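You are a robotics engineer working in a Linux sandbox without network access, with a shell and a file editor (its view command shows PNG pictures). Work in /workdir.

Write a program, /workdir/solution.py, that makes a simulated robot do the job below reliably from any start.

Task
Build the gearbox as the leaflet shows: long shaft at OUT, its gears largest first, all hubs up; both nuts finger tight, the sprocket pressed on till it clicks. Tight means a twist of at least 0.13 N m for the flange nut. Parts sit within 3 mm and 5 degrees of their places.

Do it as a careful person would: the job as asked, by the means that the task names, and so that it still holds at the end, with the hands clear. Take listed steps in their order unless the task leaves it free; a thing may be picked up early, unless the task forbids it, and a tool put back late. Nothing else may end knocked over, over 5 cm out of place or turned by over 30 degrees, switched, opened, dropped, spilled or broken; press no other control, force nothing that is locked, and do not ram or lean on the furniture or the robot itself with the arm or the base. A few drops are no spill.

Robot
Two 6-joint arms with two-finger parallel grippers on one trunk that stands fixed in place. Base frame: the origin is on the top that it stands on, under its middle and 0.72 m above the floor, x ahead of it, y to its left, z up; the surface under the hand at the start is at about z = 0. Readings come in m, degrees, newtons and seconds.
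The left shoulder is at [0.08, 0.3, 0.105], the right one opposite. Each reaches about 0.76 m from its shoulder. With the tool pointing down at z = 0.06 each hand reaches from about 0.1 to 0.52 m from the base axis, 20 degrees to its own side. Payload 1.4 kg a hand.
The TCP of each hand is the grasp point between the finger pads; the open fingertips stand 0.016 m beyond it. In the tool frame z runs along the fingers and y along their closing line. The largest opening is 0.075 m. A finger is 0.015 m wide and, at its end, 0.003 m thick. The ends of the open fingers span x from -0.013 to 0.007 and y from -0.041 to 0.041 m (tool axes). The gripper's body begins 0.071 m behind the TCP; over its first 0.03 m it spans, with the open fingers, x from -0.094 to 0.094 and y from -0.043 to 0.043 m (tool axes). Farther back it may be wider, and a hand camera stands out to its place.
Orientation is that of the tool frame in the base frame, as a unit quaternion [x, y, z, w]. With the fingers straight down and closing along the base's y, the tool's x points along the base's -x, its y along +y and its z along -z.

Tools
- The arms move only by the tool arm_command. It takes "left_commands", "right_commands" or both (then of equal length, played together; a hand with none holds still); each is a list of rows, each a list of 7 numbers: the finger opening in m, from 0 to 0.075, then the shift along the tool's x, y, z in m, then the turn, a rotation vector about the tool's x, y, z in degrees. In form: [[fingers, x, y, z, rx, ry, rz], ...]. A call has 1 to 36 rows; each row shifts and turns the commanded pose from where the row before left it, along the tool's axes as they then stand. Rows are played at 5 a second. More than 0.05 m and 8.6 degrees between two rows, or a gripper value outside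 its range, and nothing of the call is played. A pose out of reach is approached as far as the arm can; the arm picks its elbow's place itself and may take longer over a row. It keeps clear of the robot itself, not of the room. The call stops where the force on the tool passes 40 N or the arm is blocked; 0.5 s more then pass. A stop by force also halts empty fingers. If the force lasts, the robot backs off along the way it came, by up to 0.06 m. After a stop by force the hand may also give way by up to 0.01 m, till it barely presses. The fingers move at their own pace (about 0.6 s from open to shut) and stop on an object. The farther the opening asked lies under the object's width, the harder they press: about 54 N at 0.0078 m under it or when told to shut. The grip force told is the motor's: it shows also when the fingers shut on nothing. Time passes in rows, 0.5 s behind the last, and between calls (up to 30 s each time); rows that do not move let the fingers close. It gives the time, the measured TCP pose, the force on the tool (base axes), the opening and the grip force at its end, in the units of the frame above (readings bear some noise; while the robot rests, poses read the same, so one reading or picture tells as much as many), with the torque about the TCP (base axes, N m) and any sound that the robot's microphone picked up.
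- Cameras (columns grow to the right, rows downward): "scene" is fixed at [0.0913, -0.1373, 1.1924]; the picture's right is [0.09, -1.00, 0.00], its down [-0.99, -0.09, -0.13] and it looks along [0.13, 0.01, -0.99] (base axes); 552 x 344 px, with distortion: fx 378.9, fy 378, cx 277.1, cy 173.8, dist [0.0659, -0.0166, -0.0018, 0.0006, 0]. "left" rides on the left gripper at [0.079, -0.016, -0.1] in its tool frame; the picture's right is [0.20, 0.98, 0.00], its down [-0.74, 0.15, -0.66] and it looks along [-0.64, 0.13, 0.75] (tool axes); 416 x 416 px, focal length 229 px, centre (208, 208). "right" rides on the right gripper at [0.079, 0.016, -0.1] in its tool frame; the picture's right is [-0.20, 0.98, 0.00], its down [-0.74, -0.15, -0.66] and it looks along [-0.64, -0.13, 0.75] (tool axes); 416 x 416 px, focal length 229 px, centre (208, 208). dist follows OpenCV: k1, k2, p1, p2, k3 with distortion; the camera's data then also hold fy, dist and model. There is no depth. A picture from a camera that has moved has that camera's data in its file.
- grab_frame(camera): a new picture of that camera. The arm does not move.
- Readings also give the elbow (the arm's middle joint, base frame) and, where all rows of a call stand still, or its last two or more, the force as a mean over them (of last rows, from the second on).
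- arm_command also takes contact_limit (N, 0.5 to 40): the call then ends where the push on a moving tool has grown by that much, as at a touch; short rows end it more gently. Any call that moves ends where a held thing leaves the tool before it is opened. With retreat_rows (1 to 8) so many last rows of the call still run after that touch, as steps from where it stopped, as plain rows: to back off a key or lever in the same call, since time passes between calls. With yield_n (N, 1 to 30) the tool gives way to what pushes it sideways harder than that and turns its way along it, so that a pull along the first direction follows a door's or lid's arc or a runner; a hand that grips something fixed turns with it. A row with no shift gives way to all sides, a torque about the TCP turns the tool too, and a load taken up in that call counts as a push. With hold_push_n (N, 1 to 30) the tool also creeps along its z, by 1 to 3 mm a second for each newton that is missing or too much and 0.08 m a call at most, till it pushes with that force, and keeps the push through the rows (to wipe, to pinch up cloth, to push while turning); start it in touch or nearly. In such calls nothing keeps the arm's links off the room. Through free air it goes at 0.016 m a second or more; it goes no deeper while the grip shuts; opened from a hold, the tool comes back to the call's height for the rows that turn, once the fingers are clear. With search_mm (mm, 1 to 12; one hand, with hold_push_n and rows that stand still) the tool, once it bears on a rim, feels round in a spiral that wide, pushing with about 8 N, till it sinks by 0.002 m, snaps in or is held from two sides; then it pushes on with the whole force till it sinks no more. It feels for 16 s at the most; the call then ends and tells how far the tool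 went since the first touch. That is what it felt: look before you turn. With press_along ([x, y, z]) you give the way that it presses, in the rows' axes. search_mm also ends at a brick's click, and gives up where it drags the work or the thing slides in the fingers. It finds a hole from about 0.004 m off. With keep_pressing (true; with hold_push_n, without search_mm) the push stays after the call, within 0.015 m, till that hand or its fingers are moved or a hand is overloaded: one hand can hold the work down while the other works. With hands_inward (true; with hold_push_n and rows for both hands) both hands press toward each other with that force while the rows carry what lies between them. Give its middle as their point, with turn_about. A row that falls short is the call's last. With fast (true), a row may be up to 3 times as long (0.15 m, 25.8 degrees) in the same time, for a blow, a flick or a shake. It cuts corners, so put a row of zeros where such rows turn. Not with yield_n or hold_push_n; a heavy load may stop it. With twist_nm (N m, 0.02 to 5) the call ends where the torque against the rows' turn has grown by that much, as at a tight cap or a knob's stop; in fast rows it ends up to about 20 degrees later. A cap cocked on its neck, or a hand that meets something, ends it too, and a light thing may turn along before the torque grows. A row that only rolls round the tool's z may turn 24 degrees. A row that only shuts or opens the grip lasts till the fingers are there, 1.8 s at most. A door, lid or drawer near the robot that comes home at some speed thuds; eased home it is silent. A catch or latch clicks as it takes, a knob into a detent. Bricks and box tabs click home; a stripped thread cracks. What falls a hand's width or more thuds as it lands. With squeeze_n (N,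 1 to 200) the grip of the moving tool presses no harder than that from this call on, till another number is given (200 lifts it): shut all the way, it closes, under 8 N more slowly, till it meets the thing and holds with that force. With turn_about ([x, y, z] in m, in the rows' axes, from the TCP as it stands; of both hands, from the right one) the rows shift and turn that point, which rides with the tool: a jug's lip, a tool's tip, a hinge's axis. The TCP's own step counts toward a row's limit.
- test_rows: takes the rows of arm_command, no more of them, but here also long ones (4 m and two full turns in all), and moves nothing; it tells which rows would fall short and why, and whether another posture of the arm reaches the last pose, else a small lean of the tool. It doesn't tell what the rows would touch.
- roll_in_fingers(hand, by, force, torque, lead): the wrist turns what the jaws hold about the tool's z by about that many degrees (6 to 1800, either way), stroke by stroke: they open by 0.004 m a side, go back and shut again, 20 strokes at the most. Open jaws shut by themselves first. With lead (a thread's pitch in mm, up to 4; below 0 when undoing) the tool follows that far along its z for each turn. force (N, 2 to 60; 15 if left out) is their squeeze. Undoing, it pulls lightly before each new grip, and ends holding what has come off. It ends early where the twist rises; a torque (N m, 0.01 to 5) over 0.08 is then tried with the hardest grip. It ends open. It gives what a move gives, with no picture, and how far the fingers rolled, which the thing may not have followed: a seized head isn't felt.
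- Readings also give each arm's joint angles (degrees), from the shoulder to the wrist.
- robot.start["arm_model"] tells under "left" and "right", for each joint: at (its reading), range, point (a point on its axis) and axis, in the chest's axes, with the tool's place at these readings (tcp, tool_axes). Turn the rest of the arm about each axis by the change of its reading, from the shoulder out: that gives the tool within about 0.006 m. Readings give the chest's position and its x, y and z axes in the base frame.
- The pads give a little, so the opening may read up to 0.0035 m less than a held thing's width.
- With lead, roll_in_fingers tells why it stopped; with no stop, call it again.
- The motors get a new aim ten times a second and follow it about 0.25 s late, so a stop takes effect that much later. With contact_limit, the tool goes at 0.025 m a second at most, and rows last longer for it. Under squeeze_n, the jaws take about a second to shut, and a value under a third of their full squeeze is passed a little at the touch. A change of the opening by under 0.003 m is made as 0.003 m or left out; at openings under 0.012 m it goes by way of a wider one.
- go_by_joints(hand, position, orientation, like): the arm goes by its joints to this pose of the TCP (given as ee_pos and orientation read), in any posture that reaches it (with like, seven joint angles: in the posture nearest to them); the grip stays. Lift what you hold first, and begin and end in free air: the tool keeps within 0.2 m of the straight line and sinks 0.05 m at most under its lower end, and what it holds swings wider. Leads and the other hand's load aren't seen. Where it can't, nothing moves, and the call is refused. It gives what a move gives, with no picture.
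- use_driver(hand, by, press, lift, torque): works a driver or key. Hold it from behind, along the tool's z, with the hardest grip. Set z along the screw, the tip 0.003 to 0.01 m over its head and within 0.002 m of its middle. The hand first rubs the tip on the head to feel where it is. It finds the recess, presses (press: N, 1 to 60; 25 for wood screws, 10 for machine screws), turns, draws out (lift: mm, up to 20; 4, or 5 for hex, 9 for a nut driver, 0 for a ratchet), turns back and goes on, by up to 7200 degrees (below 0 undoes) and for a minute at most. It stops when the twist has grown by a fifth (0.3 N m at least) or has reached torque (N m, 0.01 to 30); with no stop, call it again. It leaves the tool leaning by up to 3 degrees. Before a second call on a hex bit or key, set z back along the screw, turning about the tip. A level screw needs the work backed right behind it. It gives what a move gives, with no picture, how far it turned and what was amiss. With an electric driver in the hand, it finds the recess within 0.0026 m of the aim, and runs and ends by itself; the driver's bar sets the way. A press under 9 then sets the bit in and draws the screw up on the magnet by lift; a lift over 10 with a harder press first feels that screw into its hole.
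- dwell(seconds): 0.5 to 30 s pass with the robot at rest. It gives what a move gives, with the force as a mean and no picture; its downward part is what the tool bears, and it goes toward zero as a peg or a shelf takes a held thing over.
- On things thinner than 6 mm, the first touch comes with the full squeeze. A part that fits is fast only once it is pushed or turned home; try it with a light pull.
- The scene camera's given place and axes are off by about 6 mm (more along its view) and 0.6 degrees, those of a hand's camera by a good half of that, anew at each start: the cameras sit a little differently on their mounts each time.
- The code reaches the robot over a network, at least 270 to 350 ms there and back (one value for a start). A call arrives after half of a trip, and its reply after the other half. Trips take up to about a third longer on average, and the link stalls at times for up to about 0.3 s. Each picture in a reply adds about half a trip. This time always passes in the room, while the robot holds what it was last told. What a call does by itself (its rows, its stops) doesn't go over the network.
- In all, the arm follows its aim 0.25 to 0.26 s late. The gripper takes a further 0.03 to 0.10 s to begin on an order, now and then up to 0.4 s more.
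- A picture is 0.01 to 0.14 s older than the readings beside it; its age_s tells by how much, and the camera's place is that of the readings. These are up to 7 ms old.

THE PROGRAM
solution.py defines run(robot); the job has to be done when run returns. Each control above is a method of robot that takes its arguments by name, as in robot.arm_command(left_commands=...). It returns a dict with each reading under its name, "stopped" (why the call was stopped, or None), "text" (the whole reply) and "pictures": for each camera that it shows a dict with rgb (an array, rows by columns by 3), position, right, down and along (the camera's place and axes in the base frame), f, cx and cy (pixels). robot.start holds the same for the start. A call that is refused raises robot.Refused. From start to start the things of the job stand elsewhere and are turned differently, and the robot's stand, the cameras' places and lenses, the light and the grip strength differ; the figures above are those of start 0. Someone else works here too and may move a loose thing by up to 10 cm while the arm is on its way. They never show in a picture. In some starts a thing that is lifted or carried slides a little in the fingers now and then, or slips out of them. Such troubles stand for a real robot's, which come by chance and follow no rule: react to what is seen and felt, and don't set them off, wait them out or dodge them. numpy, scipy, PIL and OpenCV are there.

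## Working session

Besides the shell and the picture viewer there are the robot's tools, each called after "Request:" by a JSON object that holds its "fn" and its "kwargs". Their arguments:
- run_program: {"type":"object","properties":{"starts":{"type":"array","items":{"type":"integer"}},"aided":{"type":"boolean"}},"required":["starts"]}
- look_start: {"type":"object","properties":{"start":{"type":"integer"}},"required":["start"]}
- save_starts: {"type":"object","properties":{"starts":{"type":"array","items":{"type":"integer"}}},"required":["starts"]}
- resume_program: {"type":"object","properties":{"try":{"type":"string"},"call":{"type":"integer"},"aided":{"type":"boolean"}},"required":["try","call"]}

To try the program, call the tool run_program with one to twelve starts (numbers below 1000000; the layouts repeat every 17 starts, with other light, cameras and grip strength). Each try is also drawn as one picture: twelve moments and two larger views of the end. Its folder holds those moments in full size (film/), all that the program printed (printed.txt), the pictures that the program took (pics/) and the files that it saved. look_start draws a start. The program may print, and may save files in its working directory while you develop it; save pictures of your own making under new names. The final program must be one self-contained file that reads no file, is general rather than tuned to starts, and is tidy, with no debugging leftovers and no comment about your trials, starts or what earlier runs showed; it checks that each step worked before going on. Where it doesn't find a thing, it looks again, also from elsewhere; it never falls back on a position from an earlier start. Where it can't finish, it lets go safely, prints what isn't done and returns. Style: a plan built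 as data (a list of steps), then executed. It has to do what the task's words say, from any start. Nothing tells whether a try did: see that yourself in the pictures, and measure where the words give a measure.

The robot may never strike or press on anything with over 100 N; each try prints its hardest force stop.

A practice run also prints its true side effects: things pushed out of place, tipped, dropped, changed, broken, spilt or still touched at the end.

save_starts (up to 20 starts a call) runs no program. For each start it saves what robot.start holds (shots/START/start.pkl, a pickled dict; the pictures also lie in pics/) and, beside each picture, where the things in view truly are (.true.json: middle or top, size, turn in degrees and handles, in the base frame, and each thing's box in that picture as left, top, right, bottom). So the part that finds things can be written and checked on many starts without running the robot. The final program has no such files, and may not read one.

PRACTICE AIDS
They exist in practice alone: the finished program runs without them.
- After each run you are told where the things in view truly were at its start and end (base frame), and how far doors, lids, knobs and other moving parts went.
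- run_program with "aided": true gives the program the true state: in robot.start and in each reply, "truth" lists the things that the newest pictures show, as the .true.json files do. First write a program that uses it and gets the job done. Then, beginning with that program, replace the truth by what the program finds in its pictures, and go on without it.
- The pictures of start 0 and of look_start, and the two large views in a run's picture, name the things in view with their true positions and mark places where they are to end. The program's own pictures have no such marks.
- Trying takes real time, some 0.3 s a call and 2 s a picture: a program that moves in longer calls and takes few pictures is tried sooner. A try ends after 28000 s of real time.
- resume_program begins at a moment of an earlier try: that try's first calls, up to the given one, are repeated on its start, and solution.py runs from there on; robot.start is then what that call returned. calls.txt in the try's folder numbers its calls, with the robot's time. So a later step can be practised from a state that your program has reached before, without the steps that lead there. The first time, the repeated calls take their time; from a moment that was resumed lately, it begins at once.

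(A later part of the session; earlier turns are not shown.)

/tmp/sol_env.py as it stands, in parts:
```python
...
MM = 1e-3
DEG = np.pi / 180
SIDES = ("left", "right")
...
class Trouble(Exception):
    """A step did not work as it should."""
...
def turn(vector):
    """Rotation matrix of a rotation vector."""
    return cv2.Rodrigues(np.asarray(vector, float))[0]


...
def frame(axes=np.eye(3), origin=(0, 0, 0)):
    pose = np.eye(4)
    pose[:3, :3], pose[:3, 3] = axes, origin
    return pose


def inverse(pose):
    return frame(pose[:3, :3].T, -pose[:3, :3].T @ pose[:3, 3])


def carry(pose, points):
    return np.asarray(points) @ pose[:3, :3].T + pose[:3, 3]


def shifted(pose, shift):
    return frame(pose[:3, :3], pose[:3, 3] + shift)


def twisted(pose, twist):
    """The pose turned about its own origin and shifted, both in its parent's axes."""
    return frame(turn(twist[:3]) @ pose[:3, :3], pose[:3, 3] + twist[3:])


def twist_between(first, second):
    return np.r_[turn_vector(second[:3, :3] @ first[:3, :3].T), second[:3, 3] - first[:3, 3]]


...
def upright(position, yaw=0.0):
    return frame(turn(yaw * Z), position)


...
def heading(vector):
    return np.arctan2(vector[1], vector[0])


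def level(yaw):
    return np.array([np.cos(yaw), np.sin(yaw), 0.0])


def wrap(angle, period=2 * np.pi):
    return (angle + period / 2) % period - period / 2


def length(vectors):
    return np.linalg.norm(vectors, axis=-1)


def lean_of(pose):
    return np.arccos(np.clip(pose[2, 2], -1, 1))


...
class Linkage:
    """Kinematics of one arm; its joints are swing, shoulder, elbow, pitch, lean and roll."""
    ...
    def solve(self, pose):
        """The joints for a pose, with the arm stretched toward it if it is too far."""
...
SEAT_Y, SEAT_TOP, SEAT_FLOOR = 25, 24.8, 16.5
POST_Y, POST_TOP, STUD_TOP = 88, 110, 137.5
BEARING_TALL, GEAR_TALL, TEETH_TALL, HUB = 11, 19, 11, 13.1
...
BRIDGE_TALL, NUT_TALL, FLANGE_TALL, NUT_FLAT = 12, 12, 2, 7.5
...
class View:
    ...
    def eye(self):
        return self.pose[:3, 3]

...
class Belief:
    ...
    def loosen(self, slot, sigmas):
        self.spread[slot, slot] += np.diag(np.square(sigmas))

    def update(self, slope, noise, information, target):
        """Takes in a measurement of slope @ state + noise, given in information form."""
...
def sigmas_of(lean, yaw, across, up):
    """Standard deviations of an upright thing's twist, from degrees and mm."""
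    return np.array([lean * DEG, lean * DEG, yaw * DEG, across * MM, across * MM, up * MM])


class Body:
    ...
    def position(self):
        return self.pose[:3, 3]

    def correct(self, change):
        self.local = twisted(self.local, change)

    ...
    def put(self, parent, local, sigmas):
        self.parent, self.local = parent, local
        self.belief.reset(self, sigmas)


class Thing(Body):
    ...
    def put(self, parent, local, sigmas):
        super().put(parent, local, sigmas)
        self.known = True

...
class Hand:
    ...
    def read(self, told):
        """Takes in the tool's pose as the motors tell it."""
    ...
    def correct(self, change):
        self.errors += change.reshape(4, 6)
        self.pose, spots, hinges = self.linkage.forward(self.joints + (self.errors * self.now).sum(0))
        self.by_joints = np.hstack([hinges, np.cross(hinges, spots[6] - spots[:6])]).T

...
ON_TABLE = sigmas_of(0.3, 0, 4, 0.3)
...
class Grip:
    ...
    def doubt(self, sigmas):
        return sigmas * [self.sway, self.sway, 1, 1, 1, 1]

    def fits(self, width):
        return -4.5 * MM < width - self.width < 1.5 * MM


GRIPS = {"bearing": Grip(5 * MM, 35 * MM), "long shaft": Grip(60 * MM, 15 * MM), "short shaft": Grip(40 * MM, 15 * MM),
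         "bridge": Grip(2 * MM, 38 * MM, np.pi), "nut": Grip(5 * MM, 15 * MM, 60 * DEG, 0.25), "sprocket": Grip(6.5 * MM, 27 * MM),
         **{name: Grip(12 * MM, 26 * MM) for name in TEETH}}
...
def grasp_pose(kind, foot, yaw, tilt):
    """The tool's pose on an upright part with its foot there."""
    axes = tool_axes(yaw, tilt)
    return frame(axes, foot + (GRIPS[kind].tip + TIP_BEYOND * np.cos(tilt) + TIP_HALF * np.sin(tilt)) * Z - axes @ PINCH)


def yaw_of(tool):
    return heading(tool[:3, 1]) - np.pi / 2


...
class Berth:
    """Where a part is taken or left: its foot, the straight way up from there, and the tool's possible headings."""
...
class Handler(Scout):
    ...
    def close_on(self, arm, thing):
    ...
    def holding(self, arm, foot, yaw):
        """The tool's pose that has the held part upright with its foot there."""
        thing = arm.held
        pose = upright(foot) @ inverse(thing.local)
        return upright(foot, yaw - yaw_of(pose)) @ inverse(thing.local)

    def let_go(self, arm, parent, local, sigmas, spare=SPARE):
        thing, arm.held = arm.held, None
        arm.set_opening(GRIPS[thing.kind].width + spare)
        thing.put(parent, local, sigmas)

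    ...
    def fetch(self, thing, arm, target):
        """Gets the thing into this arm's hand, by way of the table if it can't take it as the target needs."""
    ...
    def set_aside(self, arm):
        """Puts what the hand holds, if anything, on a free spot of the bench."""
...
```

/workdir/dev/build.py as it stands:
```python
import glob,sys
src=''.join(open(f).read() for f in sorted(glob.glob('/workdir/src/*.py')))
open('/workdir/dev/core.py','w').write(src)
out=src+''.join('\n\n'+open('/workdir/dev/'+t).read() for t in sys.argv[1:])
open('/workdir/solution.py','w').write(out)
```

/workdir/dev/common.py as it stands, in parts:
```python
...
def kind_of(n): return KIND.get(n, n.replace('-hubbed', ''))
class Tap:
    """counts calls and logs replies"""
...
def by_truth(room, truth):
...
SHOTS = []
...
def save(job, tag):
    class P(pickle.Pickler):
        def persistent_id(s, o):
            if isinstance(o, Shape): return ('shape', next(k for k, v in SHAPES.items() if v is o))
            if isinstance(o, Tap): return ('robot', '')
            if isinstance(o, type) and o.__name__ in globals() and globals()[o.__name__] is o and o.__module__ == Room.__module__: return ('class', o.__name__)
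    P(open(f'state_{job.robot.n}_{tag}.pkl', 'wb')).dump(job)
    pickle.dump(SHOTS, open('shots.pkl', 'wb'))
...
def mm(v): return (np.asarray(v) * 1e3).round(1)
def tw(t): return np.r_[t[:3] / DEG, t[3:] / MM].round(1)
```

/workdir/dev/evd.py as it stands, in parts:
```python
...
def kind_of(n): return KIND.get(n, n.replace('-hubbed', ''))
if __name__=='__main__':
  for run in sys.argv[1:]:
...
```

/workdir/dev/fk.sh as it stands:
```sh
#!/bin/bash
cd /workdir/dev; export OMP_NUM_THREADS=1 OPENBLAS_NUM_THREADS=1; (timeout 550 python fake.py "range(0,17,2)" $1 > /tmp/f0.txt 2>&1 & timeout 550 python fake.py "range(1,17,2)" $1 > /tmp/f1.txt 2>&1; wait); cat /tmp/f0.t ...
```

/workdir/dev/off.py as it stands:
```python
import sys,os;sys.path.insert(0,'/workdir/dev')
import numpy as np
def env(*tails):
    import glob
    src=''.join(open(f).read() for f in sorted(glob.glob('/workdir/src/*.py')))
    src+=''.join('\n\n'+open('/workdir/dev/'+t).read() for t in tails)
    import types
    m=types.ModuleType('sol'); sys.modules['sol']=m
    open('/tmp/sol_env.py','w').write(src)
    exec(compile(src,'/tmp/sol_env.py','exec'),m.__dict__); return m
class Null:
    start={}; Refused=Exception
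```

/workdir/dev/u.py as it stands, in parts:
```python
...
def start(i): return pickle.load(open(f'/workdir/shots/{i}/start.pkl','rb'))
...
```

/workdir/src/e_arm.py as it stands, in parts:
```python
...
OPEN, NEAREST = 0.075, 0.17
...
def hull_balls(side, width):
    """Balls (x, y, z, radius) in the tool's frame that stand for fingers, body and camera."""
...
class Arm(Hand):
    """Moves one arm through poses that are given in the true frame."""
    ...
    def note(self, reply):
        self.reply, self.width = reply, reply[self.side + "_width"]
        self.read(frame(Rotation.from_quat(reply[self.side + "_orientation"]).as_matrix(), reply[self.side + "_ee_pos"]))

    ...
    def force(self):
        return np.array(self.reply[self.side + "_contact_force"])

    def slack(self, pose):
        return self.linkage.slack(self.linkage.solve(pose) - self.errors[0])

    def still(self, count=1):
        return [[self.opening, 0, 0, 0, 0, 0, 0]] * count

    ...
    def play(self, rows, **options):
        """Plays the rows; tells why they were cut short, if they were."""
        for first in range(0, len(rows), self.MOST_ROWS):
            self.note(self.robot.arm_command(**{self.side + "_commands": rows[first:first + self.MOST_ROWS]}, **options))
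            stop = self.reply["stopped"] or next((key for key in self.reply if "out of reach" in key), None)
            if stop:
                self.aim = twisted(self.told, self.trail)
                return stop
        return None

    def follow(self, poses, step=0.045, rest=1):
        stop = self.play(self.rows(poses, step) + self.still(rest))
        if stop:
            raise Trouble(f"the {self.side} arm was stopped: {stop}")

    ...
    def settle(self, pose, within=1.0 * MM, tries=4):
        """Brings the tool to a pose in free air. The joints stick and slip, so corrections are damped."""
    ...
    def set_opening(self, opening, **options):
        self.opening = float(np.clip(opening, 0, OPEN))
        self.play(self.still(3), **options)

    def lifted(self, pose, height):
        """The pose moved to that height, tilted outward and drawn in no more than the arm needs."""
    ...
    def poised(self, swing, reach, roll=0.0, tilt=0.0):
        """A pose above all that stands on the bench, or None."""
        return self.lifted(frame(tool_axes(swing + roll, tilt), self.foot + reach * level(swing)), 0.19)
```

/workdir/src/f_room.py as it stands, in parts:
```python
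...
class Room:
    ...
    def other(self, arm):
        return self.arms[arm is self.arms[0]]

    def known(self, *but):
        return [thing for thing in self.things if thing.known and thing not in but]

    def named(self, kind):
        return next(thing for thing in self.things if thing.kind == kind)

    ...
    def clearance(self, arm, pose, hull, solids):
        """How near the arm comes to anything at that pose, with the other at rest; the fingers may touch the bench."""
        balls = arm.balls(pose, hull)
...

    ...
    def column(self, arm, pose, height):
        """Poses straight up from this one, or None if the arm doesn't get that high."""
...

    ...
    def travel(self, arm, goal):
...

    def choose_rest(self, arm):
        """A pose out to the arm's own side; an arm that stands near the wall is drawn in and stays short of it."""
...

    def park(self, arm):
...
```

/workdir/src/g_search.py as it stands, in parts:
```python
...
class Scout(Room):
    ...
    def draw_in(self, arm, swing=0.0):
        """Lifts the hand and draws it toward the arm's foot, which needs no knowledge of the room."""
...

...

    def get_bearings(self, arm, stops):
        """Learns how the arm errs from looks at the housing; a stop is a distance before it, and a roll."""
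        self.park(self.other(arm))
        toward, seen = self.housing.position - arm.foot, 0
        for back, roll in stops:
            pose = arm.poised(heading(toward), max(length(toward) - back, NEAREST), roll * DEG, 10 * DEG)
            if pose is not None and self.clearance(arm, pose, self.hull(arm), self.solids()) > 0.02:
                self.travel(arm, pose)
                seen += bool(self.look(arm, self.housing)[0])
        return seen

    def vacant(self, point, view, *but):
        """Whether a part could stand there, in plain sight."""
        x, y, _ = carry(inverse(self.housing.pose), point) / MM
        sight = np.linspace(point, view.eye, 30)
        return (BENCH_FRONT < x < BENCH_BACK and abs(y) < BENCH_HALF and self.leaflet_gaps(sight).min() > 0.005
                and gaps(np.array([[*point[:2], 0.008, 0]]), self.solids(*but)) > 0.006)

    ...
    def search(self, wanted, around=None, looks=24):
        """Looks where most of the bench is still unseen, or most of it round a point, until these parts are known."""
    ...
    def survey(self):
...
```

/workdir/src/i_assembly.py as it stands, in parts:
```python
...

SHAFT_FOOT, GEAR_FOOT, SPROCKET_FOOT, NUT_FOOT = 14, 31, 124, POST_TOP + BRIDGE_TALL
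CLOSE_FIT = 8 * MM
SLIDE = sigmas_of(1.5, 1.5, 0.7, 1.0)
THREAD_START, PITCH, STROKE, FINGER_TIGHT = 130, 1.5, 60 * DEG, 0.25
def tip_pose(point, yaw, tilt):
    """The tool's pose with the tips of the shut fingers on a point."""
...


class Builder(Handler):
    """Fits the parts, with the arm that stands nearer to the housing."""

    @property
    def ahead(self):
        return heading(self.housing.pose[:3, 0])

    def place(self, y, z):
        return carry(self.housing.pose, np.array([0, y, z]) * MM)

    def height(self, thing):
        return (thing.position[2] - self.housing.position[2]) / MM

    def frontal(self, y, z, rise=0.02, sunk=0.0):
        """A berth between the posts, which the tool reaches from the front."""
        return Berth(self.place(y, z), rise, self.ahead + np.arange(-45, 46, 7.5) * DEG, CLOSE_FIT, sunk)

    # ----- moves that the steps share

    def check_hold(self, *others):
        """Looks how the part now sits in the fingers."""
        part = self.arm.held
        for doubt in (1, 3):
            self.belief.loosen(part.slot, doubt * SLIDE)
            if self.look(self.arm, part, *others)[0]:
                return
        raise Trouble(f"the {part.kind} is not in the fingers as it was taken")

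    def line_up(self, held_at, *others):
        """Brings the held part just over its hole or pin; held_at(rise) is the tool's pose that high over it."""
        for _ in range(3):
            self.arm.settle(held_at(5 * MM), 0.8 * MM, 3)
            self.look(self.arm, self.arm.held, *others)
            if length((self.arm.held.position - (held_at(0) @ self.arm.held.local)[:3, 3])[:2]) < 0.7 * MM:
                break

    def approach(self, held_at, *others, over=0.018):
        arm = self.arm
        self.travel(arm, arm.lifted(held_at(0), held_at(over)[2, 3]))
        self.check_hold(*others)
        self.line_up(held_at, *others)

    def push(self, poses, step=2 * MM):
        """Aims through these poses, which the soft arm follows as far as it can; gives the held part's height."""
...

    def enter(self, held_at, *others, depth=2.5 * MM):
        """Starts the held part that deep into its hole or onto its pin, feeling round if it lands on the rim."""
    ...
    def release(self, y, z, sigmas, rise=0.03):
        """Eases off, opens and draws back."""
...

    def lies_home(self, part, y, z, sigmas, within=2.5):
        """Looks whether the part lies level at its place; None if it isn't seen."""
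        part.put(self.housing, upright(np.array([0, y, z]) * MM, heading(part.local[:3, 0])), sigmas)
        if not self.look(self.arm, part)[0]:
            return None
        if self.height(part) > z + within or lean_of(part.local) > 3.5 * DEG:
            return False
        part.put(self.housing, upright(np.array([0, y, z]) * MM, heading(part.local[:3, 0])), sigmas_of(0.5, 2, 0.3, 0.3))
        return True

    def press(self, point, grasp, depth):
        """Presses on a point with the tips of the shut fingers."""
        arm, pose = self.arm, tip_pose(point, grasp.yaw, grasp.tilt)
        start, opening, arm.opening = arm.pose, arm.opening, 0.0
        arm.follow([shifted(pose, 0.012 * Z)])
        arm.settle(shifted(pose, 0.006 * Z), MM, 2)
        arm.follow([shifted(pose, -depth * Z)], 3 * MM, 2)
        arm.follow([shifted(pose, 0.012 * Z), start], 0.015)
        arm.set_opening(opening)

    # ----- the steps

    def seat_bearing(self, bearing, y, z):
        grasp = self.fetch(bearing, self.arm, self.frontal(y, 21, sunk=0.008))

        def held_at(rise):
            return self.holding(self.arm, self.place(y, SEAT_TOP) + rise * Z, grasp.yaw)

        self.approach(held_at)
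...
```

```bash
cd /workdir && python - <<'E'
p='src/i_assembly.py'; s=open(p).read()
head=s[:s.index("    # ----- the steps")]
head=head.replace('''    @property
    def ahead(self):
        return heading(self.housing.pose[:3, 0])

''','''    grasp = None

''')
head=head.replace("self.belief.loosen(part.slot, doubt * SLIDE)","self.belief.loosen(part.slot, doubt * GRIPS[part.kind].doubt(SLIDE))")
head=head.replace("    # ----- moves that the steps share\n",'''    # ----- moves that the steps share

    def take(self, part, berth):
        self.grasp = self.fetch(part, self.arm, berth)

    def held(self, y, z, turned=0.0):
        """The tool's pose that has the held part's foot at this place of the housing."""
        return self.holding(self.arm, self.place(y, z), self.grasp.yaw + turned)

    def over(self, y, z):
        return lambda rise: self.held(y, z + rise / MM)

    def over_shaft(self, shaft):
        return lambda rise: self.holding(self.arm, carry(shaft.pose, (shaft.shape.tall + 1.5 * MM) * Z) + rise * Z, self.grasp.yaw)

    def shaft_at(self, y):
        return self.named("long shaft" if y == OUT else "short shaft")
''')
a=head.index("    def lies_home"); b=head.index("    def press(")
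head=head[:a]+'''    def lies_home(self, part, y, z, sigmas, within):
        """Looks whether the part lies level at its place, from a second side if need be."""
        home = upright(np.array([0, y, z]) * MM, heading(part.local[:3, 0]))
        for stop in (None, (0.07, 0), (0.04, 30), (0.04, -30)):
            if stop is None or self.stand_before(self.arm, *stop):
                part.put(self.housing, home, sigmas)
                if self.look(self.arm, part)[0]:
                    break
        else:
            part.known = False
            raise Trouble(f"the {part.kind} is not at its place")
        if self.height(part) > z + within or lean_of(part.local) > 3.5 * DEG:
            return False
        part.put(self.housing, upright(home[:3, 3], heading(part.local[:3, 0])), sigmas_of(0.5, 2, 0.3, 0.3))
        return True

'''+head[b:]
a=head.index("    def press(")
head=head[:a]+'''    def reach_in(self, pose):
        """Goes to a pose in the gearbox: straight from nearby, else from above."""
        if length((self.arm.pose - pose)[:2, 3]) > 0.035:
            self.travel(self.arm, self.arm.lifted(pose, pose[2, 3] + 0.02))
        self.arm.settle(pose, 1.2 * MM, 4)

    def press(self, point, depth):
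        """Presses on a point with the tips of the shut fingers."""
        arm, pose = self.arm, tip_pose(point, self.grasp.yaw, self.grasp.tilt)
        arm.opening = 0.0
        self.reach_in(shifted(pose, 0.008 * Z))
        arm.follow([shifted(pose, -depth * Z)], 3 * MM, 2)
        arm.follow([arm.lifted(pose, pose[2, 3] + rise) for rise in (0.012, 0.03)], 0.015)
        arm.set_opening(0.045)

'''
head=head.replace("SHAFT_FOOT, GEAR_FOOT, SPROCKET_FOOT, NUT_FOOT = 14, 31, 124, POST_TOP + BRIDGE_TALL","IN, OUT = SEAT_Y, -SEAT_Y\nSHAFT_FOOT, GEAR_FOOT, SPROCKET_FOOT, NUT_FOOT = 14, 31, 122, 121.5")
body='''    # ----- the steps: each part is first fitted, then checked and brought fully home

    def fit_bearing(self, bearing, y, z):
        self.take(bearing, self.frontal(y, 21, sunk=0.008))
        self.approach(self.over(y, SEAT_TOP))
        self.enter(self.over(y, SEAT_TOP))
        self.push([self.held(y, SEAT_TOP - 11)])
        self.release(y, z, sigmas_of(5, 0, 0.4, 2))

    def level_bearing(self, bearing, y, z):
        for _ in range(6):
            if self.lies_home(bearing, y, z, sigmas_of(5, 0, 0.4, 2), 1.7):
                return
            self.press(self.place(y, z + BEARING_TALL + 2) + 13.5 * MM * level(heading(-bearing.pose[:3, 2])), 10 * MM)
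        raise Trouble("the bearing does not lie flat in its seat")

    def fit_shaft(self, shaft, y, z):
        self.take(shaft, self.frontal(y, z))
        self.arm.follow([shifted(self.arm.pose, max(0.028 - shaft.position[2], 0) * Z)], 4 * MM)
        self.approach(self.over(y, SEAT_FLOOR + BEARING_TALL))
        self.enter(self.over(y, SEAT_FLOOR + BEARING_TALL))
        for sway in (0, 1, 2):
            home = self.held(y, z - 5.5)
            rocking = [twisted(home, np.r_[sway * DEG * level(angle), 0, 0, 0]) for angle in range(7 * bool(sway))]
            if self.push(rocking + [home]) < z + 3:
                return self.release(y, z, sigmas_of(0.5, 0, 0.3, 0.3), 0.07)
        raise Trouble(f"the {shaft.kind} does not go down into its bearing")

    def check_shaft(self, shaft, y, z):
        for _ in range(3):
            if self.lies_home(shaft, y, z, sigmas_of(1, 0, 0.4, 2), 2.5):
                return
            self.press(carry(shaft.pose, shaft.shape.tall * Z), 12 * MM)
        raise Trouble(f"the {shaft.kind} does not stand fully down in its bearing")

    def gear_berth(self, y, z):
        """The gear at IN comes first and may slide down the last bit; its partner at OUT is led into mesh."""
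        low = z + 6 if y == OUT else max(z + 6, 72)
        return self.frontal(y, low, self.shaft_at(y).shape.tall + (SHAFT_FOOT + 8 - low) * MM)

    def fit_gear(self, gear, y, z):
        shaft = self.shaft_at(y)
        self.take(gear, self.gear_berth(y, z))
        self.belief.loosen(shaft.slot, sigmas_of(0.3, 0, 0, 0))
        self.approach(self.over_shaft(shaft), shaft, over=0.03)
        self.enter(self.over_shaft(shaft), shaft)
        self.lower_gear(gear, y, z)

    def lower_gear(self, gear, y, z):
        """Pushes the gear down and lets go; where tooth meets tooth, lifts it and turns it by part of a tooth."""
        hull, solids = hull_balls(self.arm.side, GRIPS[gear.kind].width + CLOSE_FIT), self.solids(gear)
        low, tooth, last = self.gear_berth(y, z).foot[2] / MM, 2 * np.pi / gear.shape.teeth, 0
        while low > z + 7 and self.clearance(self.arm, self.held(y, low - 6), hull, solids) > 2 * MM:
            low -= 2
        self.arm.follow([self.held(y, low + 10)], 0.01, 0)
        for turned in np.array([0, 1 / 3, -1 / 3, 1 / 6, -1 / 6]) * tooth:
            lifting = [self.held(y, low + 9, last), self.held(y, low + 9, turned)] if turned else []
            if self.push(lifting + [self.held(y, low - 6, turned)], 4 * MM) < low + 0.5:
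                break
            last = turned
        self.release(y, z, sigmas_of(2, 0, 0.6, 4))

    def mesh_gear(self, gear, y, z):
        for _ in range(3):
            if self.lies_home(gear, y, z, sigmas_of(2, 0, 0.6, 4), 3.5):
                return
            self.arm.opening = GRIPS[gear.kind].width + CLOSE_FIT
            self.reach_in(grasp_pose(gear.kind, self.place(y, self.height(gear)), self.grasp.yaw, self.grasp.tilt))
            self.close_on(self.arm, gear)
            self.lower_gear(gear, y, z)
        raise Trouble(f"the {gear.kind} does not come down to its place")

    def fit_bridge(self, bridge, y, z):
        arm, mouth = self.arm, SHAFT_FOOT + self.shaft_at(OUT).shape.tall / MM + 1.5
        self.take(bridge, Berth(self.place(y, z), 0.012, self.ahead + np.array([-90, 90]) * DEG, CLOSE_FIT, tilts=(0, 32 * DEG)))
        half_turns = round((heading(bridge.pose[:3, 0]) - yaw_of(arm.pose) + self.grasp.yaw - self.ahead) / np.pi)

        def held_at(rise):
            """Lengthwise over the studs, rolled about its length as far as the wrist needs up there."""
            along = level(self.ahead + np.pi / 2)
            goal = upright(self.place(y, mouth) + rise * Z, self.ahead + np.pi * half_turns)
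            poses = [twisted(goal, np.r_[-along * roll, 0, 0, 0]) @ inverse(bridge.local) for roll in np.arange(0, 20, 0.5) * DEG]
            return next((pose for pose in poses if arm.slack(pose) > 1.5 * DEG), poses[-1])

        self.approach(held_at, over=0.016)
        self.enter(held_at)
        for sway in (0, 1, 2):
            home = held_at((z - mouth - 5) * MM)
            rocking = [shifted(home, sway * MM * level(angle)) for angle in range(7 * bool(sway))]
            if self.push([held_at(-depth * MM) for depth in (12, 18, 24) if not sway] + rocking + [home], 3 * MM) < z + 2:
                break
        self.release(y, z, sigmas_of(1, 0.5, 0.6, 3), 0.02)

    def level_bridge(self, bridge, y, z):
        for _ in range(4):
            if self.lies_home(bridge, y, z, sigmas_of(1, 0.5, 0.6, 3), 2.5):
                return
            high = max((carry(bridge.pose, [0, end * 0.057, bridge.shape.tall]) for end in (1, -1)), key=lambda point: point[2])
            self.press(high, 12 * MM)
        raise Trouble("the bridge does not lie on the posts")

    def fit_nut(self, nut, y, z):
        """Sets the nut on its stud and gives it a first turn."""
        outward = heading(self.place(y, z) - self.arm.foot)
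        self.take(nut, Berth(self.place(y, z + 4), 0.02, np.array([outward]), CLOSE_FIT, tilts=(12 * DEG, 28 * DEG)))
        self.approach(self.over(y, STUD_TOP))
        self.enter(self.over(y, STUD_TOP), depth=5 * MM)
        self.push([self.held(y, THREAD_START - 3, -turned) for turned in np.linspace(0, STROKE, 9)], 0.04)
        self.check_hold()
        if self.height(nut) > THREAD_START + 1.5:
            raise Trouble("the nut does not go onto its thread")
        own = heading(nut.pose[:3, 0]) - self.ahead
        self.let_go(self.arm, self.housing, upright(np.array([0, y, THREAD_START - 0.5]) * MM, own), sigmas_of(1, 3, 0.5, 1), 12 * MM)

    def stroke(self, nut, y, height):
        """Swings back, grips and turns; tells whether it had the nut, how far it turned and whether the twist ended it."""
        arm, middle, wide = self.arm, self.grasp.yaw, GRIPS["nut"].width + 12 * MM

        def arc(first, last, sink):
            yaws = np.linspace(first, last, 2 + int(abs(last - first) / (8 * DEG)))[1:]
            return [grasp_pose("nut", self.place(y, height - sink), yaw, self.grasp.tilt) for yaw in yaws]

        first = middle + STROKE + wrap(heading(nut.pose[:3, 0]) + np.pi / 2 - middle + 15 * DEG, 60 * DEG) - 15 * DEG
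        rows = arm.rows(arc(middle + wrap(yaw_of(arm.pose) - middle), first, 0), 0.04) + arm.still()
        arm.opening = 0.0
        arm.play(rows + arm.still())
        gripped, before = abs(arm.width - GRIPS["nut"].width + MM) < 2 * MM, yaw_of(arm.pose)
        stop = arm.play(arm.rows(arc(first, middle - STROKE, 1), 0.04) + arm.still(), twist_nm=FINGER_TIGHT)
        turned = wrap(before - yaw_of(arm.pose))
        arm.opening = wide
        arm.play(arm.still())
        height = max(height - PITCH * turned / (2 * np.pi), NUT_FOOT - 1)
        nut.put(self.housing, upright(np.array([0, y, height]) * MM, before - turned + np.pi / 2 - self.ahead),
                sigmas_of(1, 4 if gripped else 30, 0.5, 1))
        return gripped, turned, bool(stop)

    def tighten_nut(self, nut, y, z):
        """Turns the nut on, stroke by stroke, until two strokes running end early at the twist of finger tight."""
        arm, tight, missed = self.arm, 0, 0
        if length((arm.pose - nut.pose)[:2, 3]) > 0.02 or arm.pose[2, 3] > nut.position[2] + 0.035:
            arm.opening = GRIPS["nut"].width + 12 * MM
            self.reach_in(grasp_pose("nut", nut.position, self.grasp.yaw, self.grasp.tilt))
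        for count in range(45):
            gripped, turned, stopped = self.stroke(nut, y, self.height(nut))
            if stopped or not gripped or count % 4 == 0:
                missed = 0 if self.look(arm, nut)[0] or gripped else missed + 1
            if missed == 2:
                nut.known = False
                raise Trouble("the nut is not on its stud")
            tight = tight + 1 if stopped and gripped and self.height(nut) < z + 2 and (not tight or turned < 30 * DEG) else 0
            if tight == 2:
                return arm.follow([arm.lifted(arm.pose, arm.pose[2, 3] + 0.03)], 0.015)
        raise Trouble("the nut does not come tight")

    def fit_sprocket(self, sprocket, y, z):
        arm, shaft = self.arm, self.shaft_at(y)
        outward = heading(self.place(y, z) - arm.foot)
        self.take(sprocket, Berth(self.place(y, z + 3), 0.025, outward + np.arange(-30, 31, 15) * DEG, CLOSE_FIT))
        self.approach(self.over_shaft(shaft))
        self.enter(self.over_shaft(shaft), depth=5 * MM)
        for depth in (0, 6, 12, 18, 24, 30, 36, 42, 48):
            arm.play(arm.rows([self.held(y, z - depth)], 3 * MM) + arm.still(2))
            log('  press', depth, rel(self, sprocket), arm.force, arm.reply[arm.side + '_torque'], sounds(arm), arm.reply['stopped'], self.look(arm, sprocket), tr(self, sprocket))
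            if sounds(arm) or arm.reply['stopped']:
                log(arm.reply['text'])
                break
        self.release(y, z, sigmas_of(1, 3, 0.5, 2))

    def click_sprocket(self, sprocket, y, z):
        self.lies_home(sprocket, y, z, sigmas_of(1, 3, 0.5, 2), 2)
'''
open(p,'w').write(head+body)

open('src/j_plan.py','w').write('''

# ---------------------------------------------------------------------- plan

@dataclass(frozen=True)
class Step:
    """A part, the place of its foot in the housing (mm), how it is fitted, and how that is checked and finished."""
    kind: str
    y: float
    z: float
    fit: Callable
    finish: Callable

    def __str__(self):
        return self.kind + {0: "", 1: " on the IN side", -1: " on the OUT side"}[np.sign(self.y)]


GEAR_PAIRS = [("small red gear", "large red gear"), ("small yellow gear", "large yellow gear"),
              ("large blue gear", "small blue gear"), ("large green gear", "small green gear")]
PLAN = [
    Step("bearing", OUT, SEAT_FLOOR, Builder.fit_bearing, Builder.level_bearing),
    Step("bearing", IN, SEAT_FLOOR, Builder.fit_bearing, Builder.level_bearing),
    Step("short shaft", IN, SHAFT_FOOT, Builder.fit_shaft, Builder.check_shaft),
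    Step("long shaft", OUT, SHAFT_FOOT, Builder.fit_shaft, Builder.check_shaft),
    *(Step(kind, y, GEAR_FOOT + tier * GEAR_TALL, Builder.fit_gear, Builder.mesh_gear)
      for tier, pair in enumerate(GEAR_PAIRS) for kind, y in zip(pair, (IN, OUT))),
    Step("bridge", 0, POST_TOP, Builder.fit_bridge, Builder.level_bridge),
    Step("nut", POST_Y, NUT_FOOT, Builder.fit_nut, Builder.tighten_nut),
    Step("nut", -POST_Y, NUT_FOOT, Builder.fit_nut, Builder.tighten_nut),
    Step("sprocket", OUT, SPROCKET_FOOT, Builder.fit_sprocket, Builder.click_sprocket),
]


class Job(Builder):
    """Goes through the plan, and tries a step again where it fails."""

    ATTEMPTS = 8

    def __init__(self, robot):
        super().__init__(robot)
        self.fitted = []

    def choose(self, kind):
        """The part of a kind that is under way or else nearest; looks for one if none is known."""
        parts = [part for part in self.parts if part.kind == kind and part not in self.fitted]
        lost = [part for part in parts if not part.known]
        if len(lost) == len(parts):
            part = max(lost, key=lambda part: part.position.any())
            self.search([part], part.position if part.position.any() else None)
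        parts = [part for part in parts if part.known]
        if not parts:
            raise Trouble(f"found no {kind}")
        return min(parts, key=lambda part: (not part.parent, length(part.position - self.arm.foot)))

    def draw_back(self):
        """Notes a part that has left the fingers, and lifts the hands clear."""
        for arm in self.arms:
            arm.play(arm.still(2))
            part = arm.held
            if part and not GRIPS[part.kind].fits(arm.width):
                part.put(None, upright(part.position * [1, 1, 0]), ON_TABLE)
                arm.held, part.known = None, False
            if not arm.held:
                arm.set_opening(max(arm.opening, min(arm.width + CLOSE_FIT, OPEN)))
            arm.play(arm.rows((self.column(arm, arm.pose, 0.17) or [])[1:], 0.015))

    def carry_out(self, step):
        for attempt in range(self.ATTEMPTS):
            try:
                if attempt:
                    self.draw_back()
                for arm in self.arms:
                    if arm.held and "shaft" not in arm.held.kind:
                        self.set_aside(arm)
                part = self.choose(step.kind)
                if part.parent is not self.housing:
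                    step.fit(self, part, step.y, step.z)
                step.finish(self, part, step.y, step.z)
                return self.fitted.append(part)
            except Trouble as trouble:
                print(f"{step}: {trouble}")
        raise Trouble(f"gave up on the {step}")

    def clear_away(self):
        """Puts down what is still held and takes the hands away from the work."""
        self.draw_back()
        for arm in self.rests:
            try:
                self.set_aside(arm)
                self.park(arm)
            except Trouble as trouble:
                print(trouble)


def run(robot):
    job = Job(robot)
    try:
        job.survey()
        for step in PLAN:
            job.carry_out(step)
    except (Trouble, robot.Refused) as trouble:
        print(trouble)
    job.clear_away()
    left = PLAN[len(job.fitted):]
    print("Not done: " + ", ".join(map(str, left)) if left else "The gearbox is built.")
''')

p='src/g_search.py'; s=open(p).read()
a=s.index("    def get_bearings"); b=s.index("    def vacant")
s=s[:a]+'''    def stand_before(self, arm, back, roll):
        """Takes the hand that far before the housing, rolled by so many degrees, if there is room."""
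        toward = self.housing.position - arm.foot
        pose = arm.poised(heading(toward), max(length(toward) - back, NEAREST), roll * DEG, 10 * DEG)
        if pose is None or self.clearance(arm, pose, self.hull(arm), self.solids()) < 0.015:
            return False
        self.travel(arm, pose)
        return True

    def get_bearings(self, arm, stops):
        """Learns how the arm errs from looks at the housing; tells how many showed it."""
        self.park(self.other(arm))
        return sum(bool(self.stand_before(arm, *stop) and self.look(arm, self.housing)[0]) for stop in stops)

'''+s[b:]
open(p,'w').write(s)
E
cat > dev/trace.py <<'E'
# ---------------- dev trace
_log = open('log.txt', 'a', buffering=1)
def log(*a): print(*a, file=_log)
def rel(room, th): return tw(twist_between(np.eye(4), inverse(room.housing.pose) @ th.pose))
def tr(room, th):
    c = [t for t in room.robot.truth or [] if kind_of(t['name']) == th.kind]
    t = min(c, key=lambda t: length(np.array(t['centre']) - th.position), default=None)
    return t and f"true {mm(t['centre'][:2])} z{mm(t['foot_top_z'])} tilt {t['tilt']} yaw {t['yaw']}" or ''
def traced(cls, name, show):
    fn = getattr(cls, name)
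    def wrap_(s, *a, **k):
        try: r = fn(s, *a, **k)
        except Trouble as e:
            if not getattr(e, 'logged', 0): log('   !!', s.robot.n, name, e); e.logged = 1
            raise
        log(f'  {s.robot.n} {name}', show(s, r, *a)); return r
    setattr(cls, name, wrap_)
def sounds(arm): return {k[:40]: str(v)[:90] for k, v in arm.reply.items() if k not in ('t', 'stopped', 'text', 'pictures', 'truth', 'stops so far', 'arm_model') and k.split('_')[0] not in SIDES and 'chest' not in k and 'joints allow' not in k} or ''
traced(Room, 'look', lambda s, r, arm, *th: f"{arm.side[0]}{len(SHOTS)} {r} " + (f"{th[0].kind} {rel(s, th[0])} at {mm(th[0].position)} {tr(s, th[0])}" if th else ''))
traced(Handler, 'close_on', lambda s, r, arm, th: f"{arm.side} {th.kind} w {mm(arm.width)} tilt {np.arccos(min(1, -arm.pose[2, 2])) / DEG:.0f} yaw {yaw_of(arm.pose) / DEG:.0f} at {mm(th.position)}")
traced(Handler, 'put_down', lambda s, r, arm, spot, yaw: f"{mm(spot)}")
traced(Builder, 'push', lambda s, r, poses, *a: f"aim {mm((poses[-1] @ s.arm.held.local)[2, 3])} got {rel(s, s.arm.held)} F {s.arm.force}")
traced(Builder, 'press', lambda s, r, p, *a: f"{mm(p - s.housing.position)}")
traced(Builder, 'lies_home', lambda s, r, *a: r)
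traced(Builder, 'stroke', lambda s, r, nut, y, h: f"{r[0]} turned {r[1] / DEG:.0f} stop {r[2]} h {h:.1f} T {s.arm.reply[s.arm.side + '_torque']}")
traced(Scout, 'adopt', lambda s, r, arm, th, pose: f"{th.kind} {s.seen.get(th)} {mm(pose[:2, 3])}")
_play = Arm.play
def play2(s, rows, **o):
    r = _play(s, rows, **o)
    if rows and (sounds(s) or r and 'twist' not in r): log('   ~~', s.robot.n, sounds(s), str(r)[:70], mm(s.pose[:3, 3]))
    return r
Arm.play = play2
_carry, _run, _init = Job.carry_out, run, Job.__init__
def carry2(s, step):
    save(s, str(len(s.fitted))); log('==', step, s.arm.reply['t'], 'call', s.robot.n); _carry(s, step)
Job.carry_out = carry2
_print = print
def print(*a, **k):
    if 'file' not in k: _print('PRINT', *a, file=_log); a = [str(x)[:150] for x in a]
    _print(*a, **k)
def run(robot):
    try: _run(Tap(robot))
    finally: pickle.dump(SHOTS, open('shots.pkl', 'wb'))
E
cat > dev/fake.py <<'E'
"""kinematic stand-in for the robot: checks the planner on all layouts"""
from off import *
import u, time, hp
os.makedirs('/tmp/fk',exist_ok=True); os.chdir('/tmp/fk'); M=env('common.py'); globals().update({k:v for k,v in vars(M).items() if not k.startswith('__')})
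class Fake:
    Refused=RuntimeError
    def __init__(s,i):
        s.start=u.start(i); s.t=0; s.n=0; s.truth=hp.LAY[str(i)]
        s.L={k:Linkage(s.start,k) for k in SIDES}
        s.P={k:frame(Rotation.from_quat(s.start[k+'_orientation']).as_matrix(),s.start[k+'_ee_pos']) for k in SIDES}
    def arm_command(s,**a):
        side='left' if 'left_commands' in a else 'right'; rows=a[side+'_commands']; stop=None
        for r in rows:
            p=s.P[side]@frame(turn(np.array(r[4:])*DEG),r[1:4]); s.t+=.2
            if s.L[side].slack(s.L[side].solve(p))<-.5*DEG: stop='out of reach %s'%(s.L[side].solve(p)/DEG).round(); break
            s.P[side]=p
        s.t+=.9; s.n+=1; p=s.P[side]
        return {'stopped':stop,side+'_width':rows[-1][0] or s.w,side+'_orientation':Rotation.from_matrix(p[:3,:3]).as_quat(),side+'_ee_pos':p[:3,3],side+'_contact_force':[0,0,0],side+'_torque':[0,0,0],'heard':'click'}
def setup(i,seed):
    rb=Fake(i); rb.w=0; room=Job(rb); by_truth(room,rb.truth); rng=np.random.default_rng(seed)
    for a in room.arms:
        if seed: a.errors[0]=rng.normal(0,2.8,6)*DEG; a.correct(np.zeros(24))
        room.draw_in(a); room.choose_rest(a)
    return rb,room
def trial(i,seed):
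    rb,room=setup(i,seed); picks=[]
    def look(arm,*th): rb.t+=.4; return [True]*len(th)
    room.look=look; M.log=lambda *a:0; M.rel=M.tr=M.sounds=lambda *a:0
    co=room.close_on
    def close(arm,th): rb.w=GRIPS[th.kind].width; picks.append('%s%d'%(arm.side[0],np.arccos(min(1,-arm.pose[2,2]))/DEG+.5)); co(arm,th)
    room.close_on=close
    out=[]; t0=time.process_time()
    for st in PLAN:
        th=room.choose(st.kind); picks.clear()
        try: st.fit(room,th,st.y,st.z); out.append('+'.join(picks))
        except Trouble as e:
            out.append('[%s %s: %s]'%(st.kind,mm(th.position[:2]),str(e)[-45:]))
            for a in room.arms: a.held=None
            for a in room.arms:
                p=rb.P[a.side]=room.rests[a]; a.read(p); a.aim=p
        th.put(room.housing,upright(np.array([0,st.y,st.z])*MM),sigmas_of(1,1,1,1)); room.fitted.append(th)
    print(i,seed,'t=%d cpu=%d'%(rb.t,time.process_time()-t0),' '.join(out),flush=True)
if __name__=='__main__':
    for i in eval(sys.argv[1]): trial(i,int(sys.argv[2]) and int(sys.argv[2])*100+i)
E
dev/fk.sh 0
```

```text
0 0 t=521 cpu=26 r0 l25+r0 r30 r25 r5 r25 r20 r10 r5 r10 r5 r10 r0 r15 r15 r20
2 0 t=539 cpu=24 l0 [bearing [653. 410.]: found no way to take the bearing] l0 l10 l10 l30 l10 l15 l0+l10 r0+l15 l10 l20 l5 l15 r5+l15 l25
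4 0 t=531 cpu=18 l0 l0 l0 l10 l10 l35 l10 l15 l10 l20 l10 l10 l5 l15 l25 r0+l15
6 0 t=531 cpu=30 l40 [bearing [676. 404.]: found no way to take the bearing] l0 l10 r40+l10 l25 l10 l15 l10 r0+l15 l10 l15 l5 l15 l15 l15
8 0 t=523 cpu=23 l5 l5 l0 l10 l10 l25 l10 l15 l10 l15 l10 l10 l5 l15 l25 r15+l15
10 0 t=617 cpu=24 l5 l35+l0 l0 l10 l10 l25 l10 l15 l10 r5+l15 l10 l25 l5 l15 r30+l15 r0+l15
12 0 t=587 cpu=27 l0 l5 l0 l5 l5 l25 r0+l5 l25 l5 r0+l10 l5 l20 l0 l25 l15 r0+l10
14 0 t=478 cpu=16 l5 l35 l25 l20 l5 l35 l10 l10 l5 l25 l5 l10 l0 l25 l15 l10
16 0 t=550 cpu=15 l35+r0 l0+r0 r30 r25 r15 r25 r10 r10 r5 r20 r5 r10 r0 r15 r15 r10
1 0 t=556 cpu=24 r5 l5+r0 r30 r25 r5 r25 r10 r10 r10 r10 r5 r10 r0 r0+r15 r20+r15 r10
3 0 t=528 cpu=12 l0 l0 l0 l5 l5 l35 l5 l15 l5 l20 l5 l10 l0 l25 l20 r0+l10
5 0 t=585 cpu=35 l35+l5 l30+l0 l0 l10 l10 l25 l10 l15 l10 l30 l10 l30 l35+l5 l15 l20 r0+l15
7 0 t=589 cpu=38 l20+r0 l0+r0 r30 r25 r5 r25 r10 r10 r5 r10 r5 r25 r0 l45+r15 r20 r20
9 0 t=510 cpu=13 l40+l0 [bearing [823. 235.]: found no way to take the bearing] l40 l30 l10 l25 l10 l15 l10 l15 l10 l15 l10 l15 l15 r0+l10
11 0 t=579 cpu=15 l0 l0 l0 l5 l5 l25 l5 l15 l5 r0+l10 l5 l10 l20 l15 r0+l15 r35+l10
13 0 t=533 cpu=23 r5 l30+r0 r5 r10 r5 r25 r5 r10 r5 r35 r5 r15 r0 r15 r30+r15 r10
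15 0 t=559 cpu=15 l0 l0 l0 l5 l5 l35 l5 l15 l5 l10 l5 l20 l0 l15 r0+l15 r0+l10
```

```bash
cd /workdir && python dev/build.py common.py trace.py
```

```text
(no output)
```

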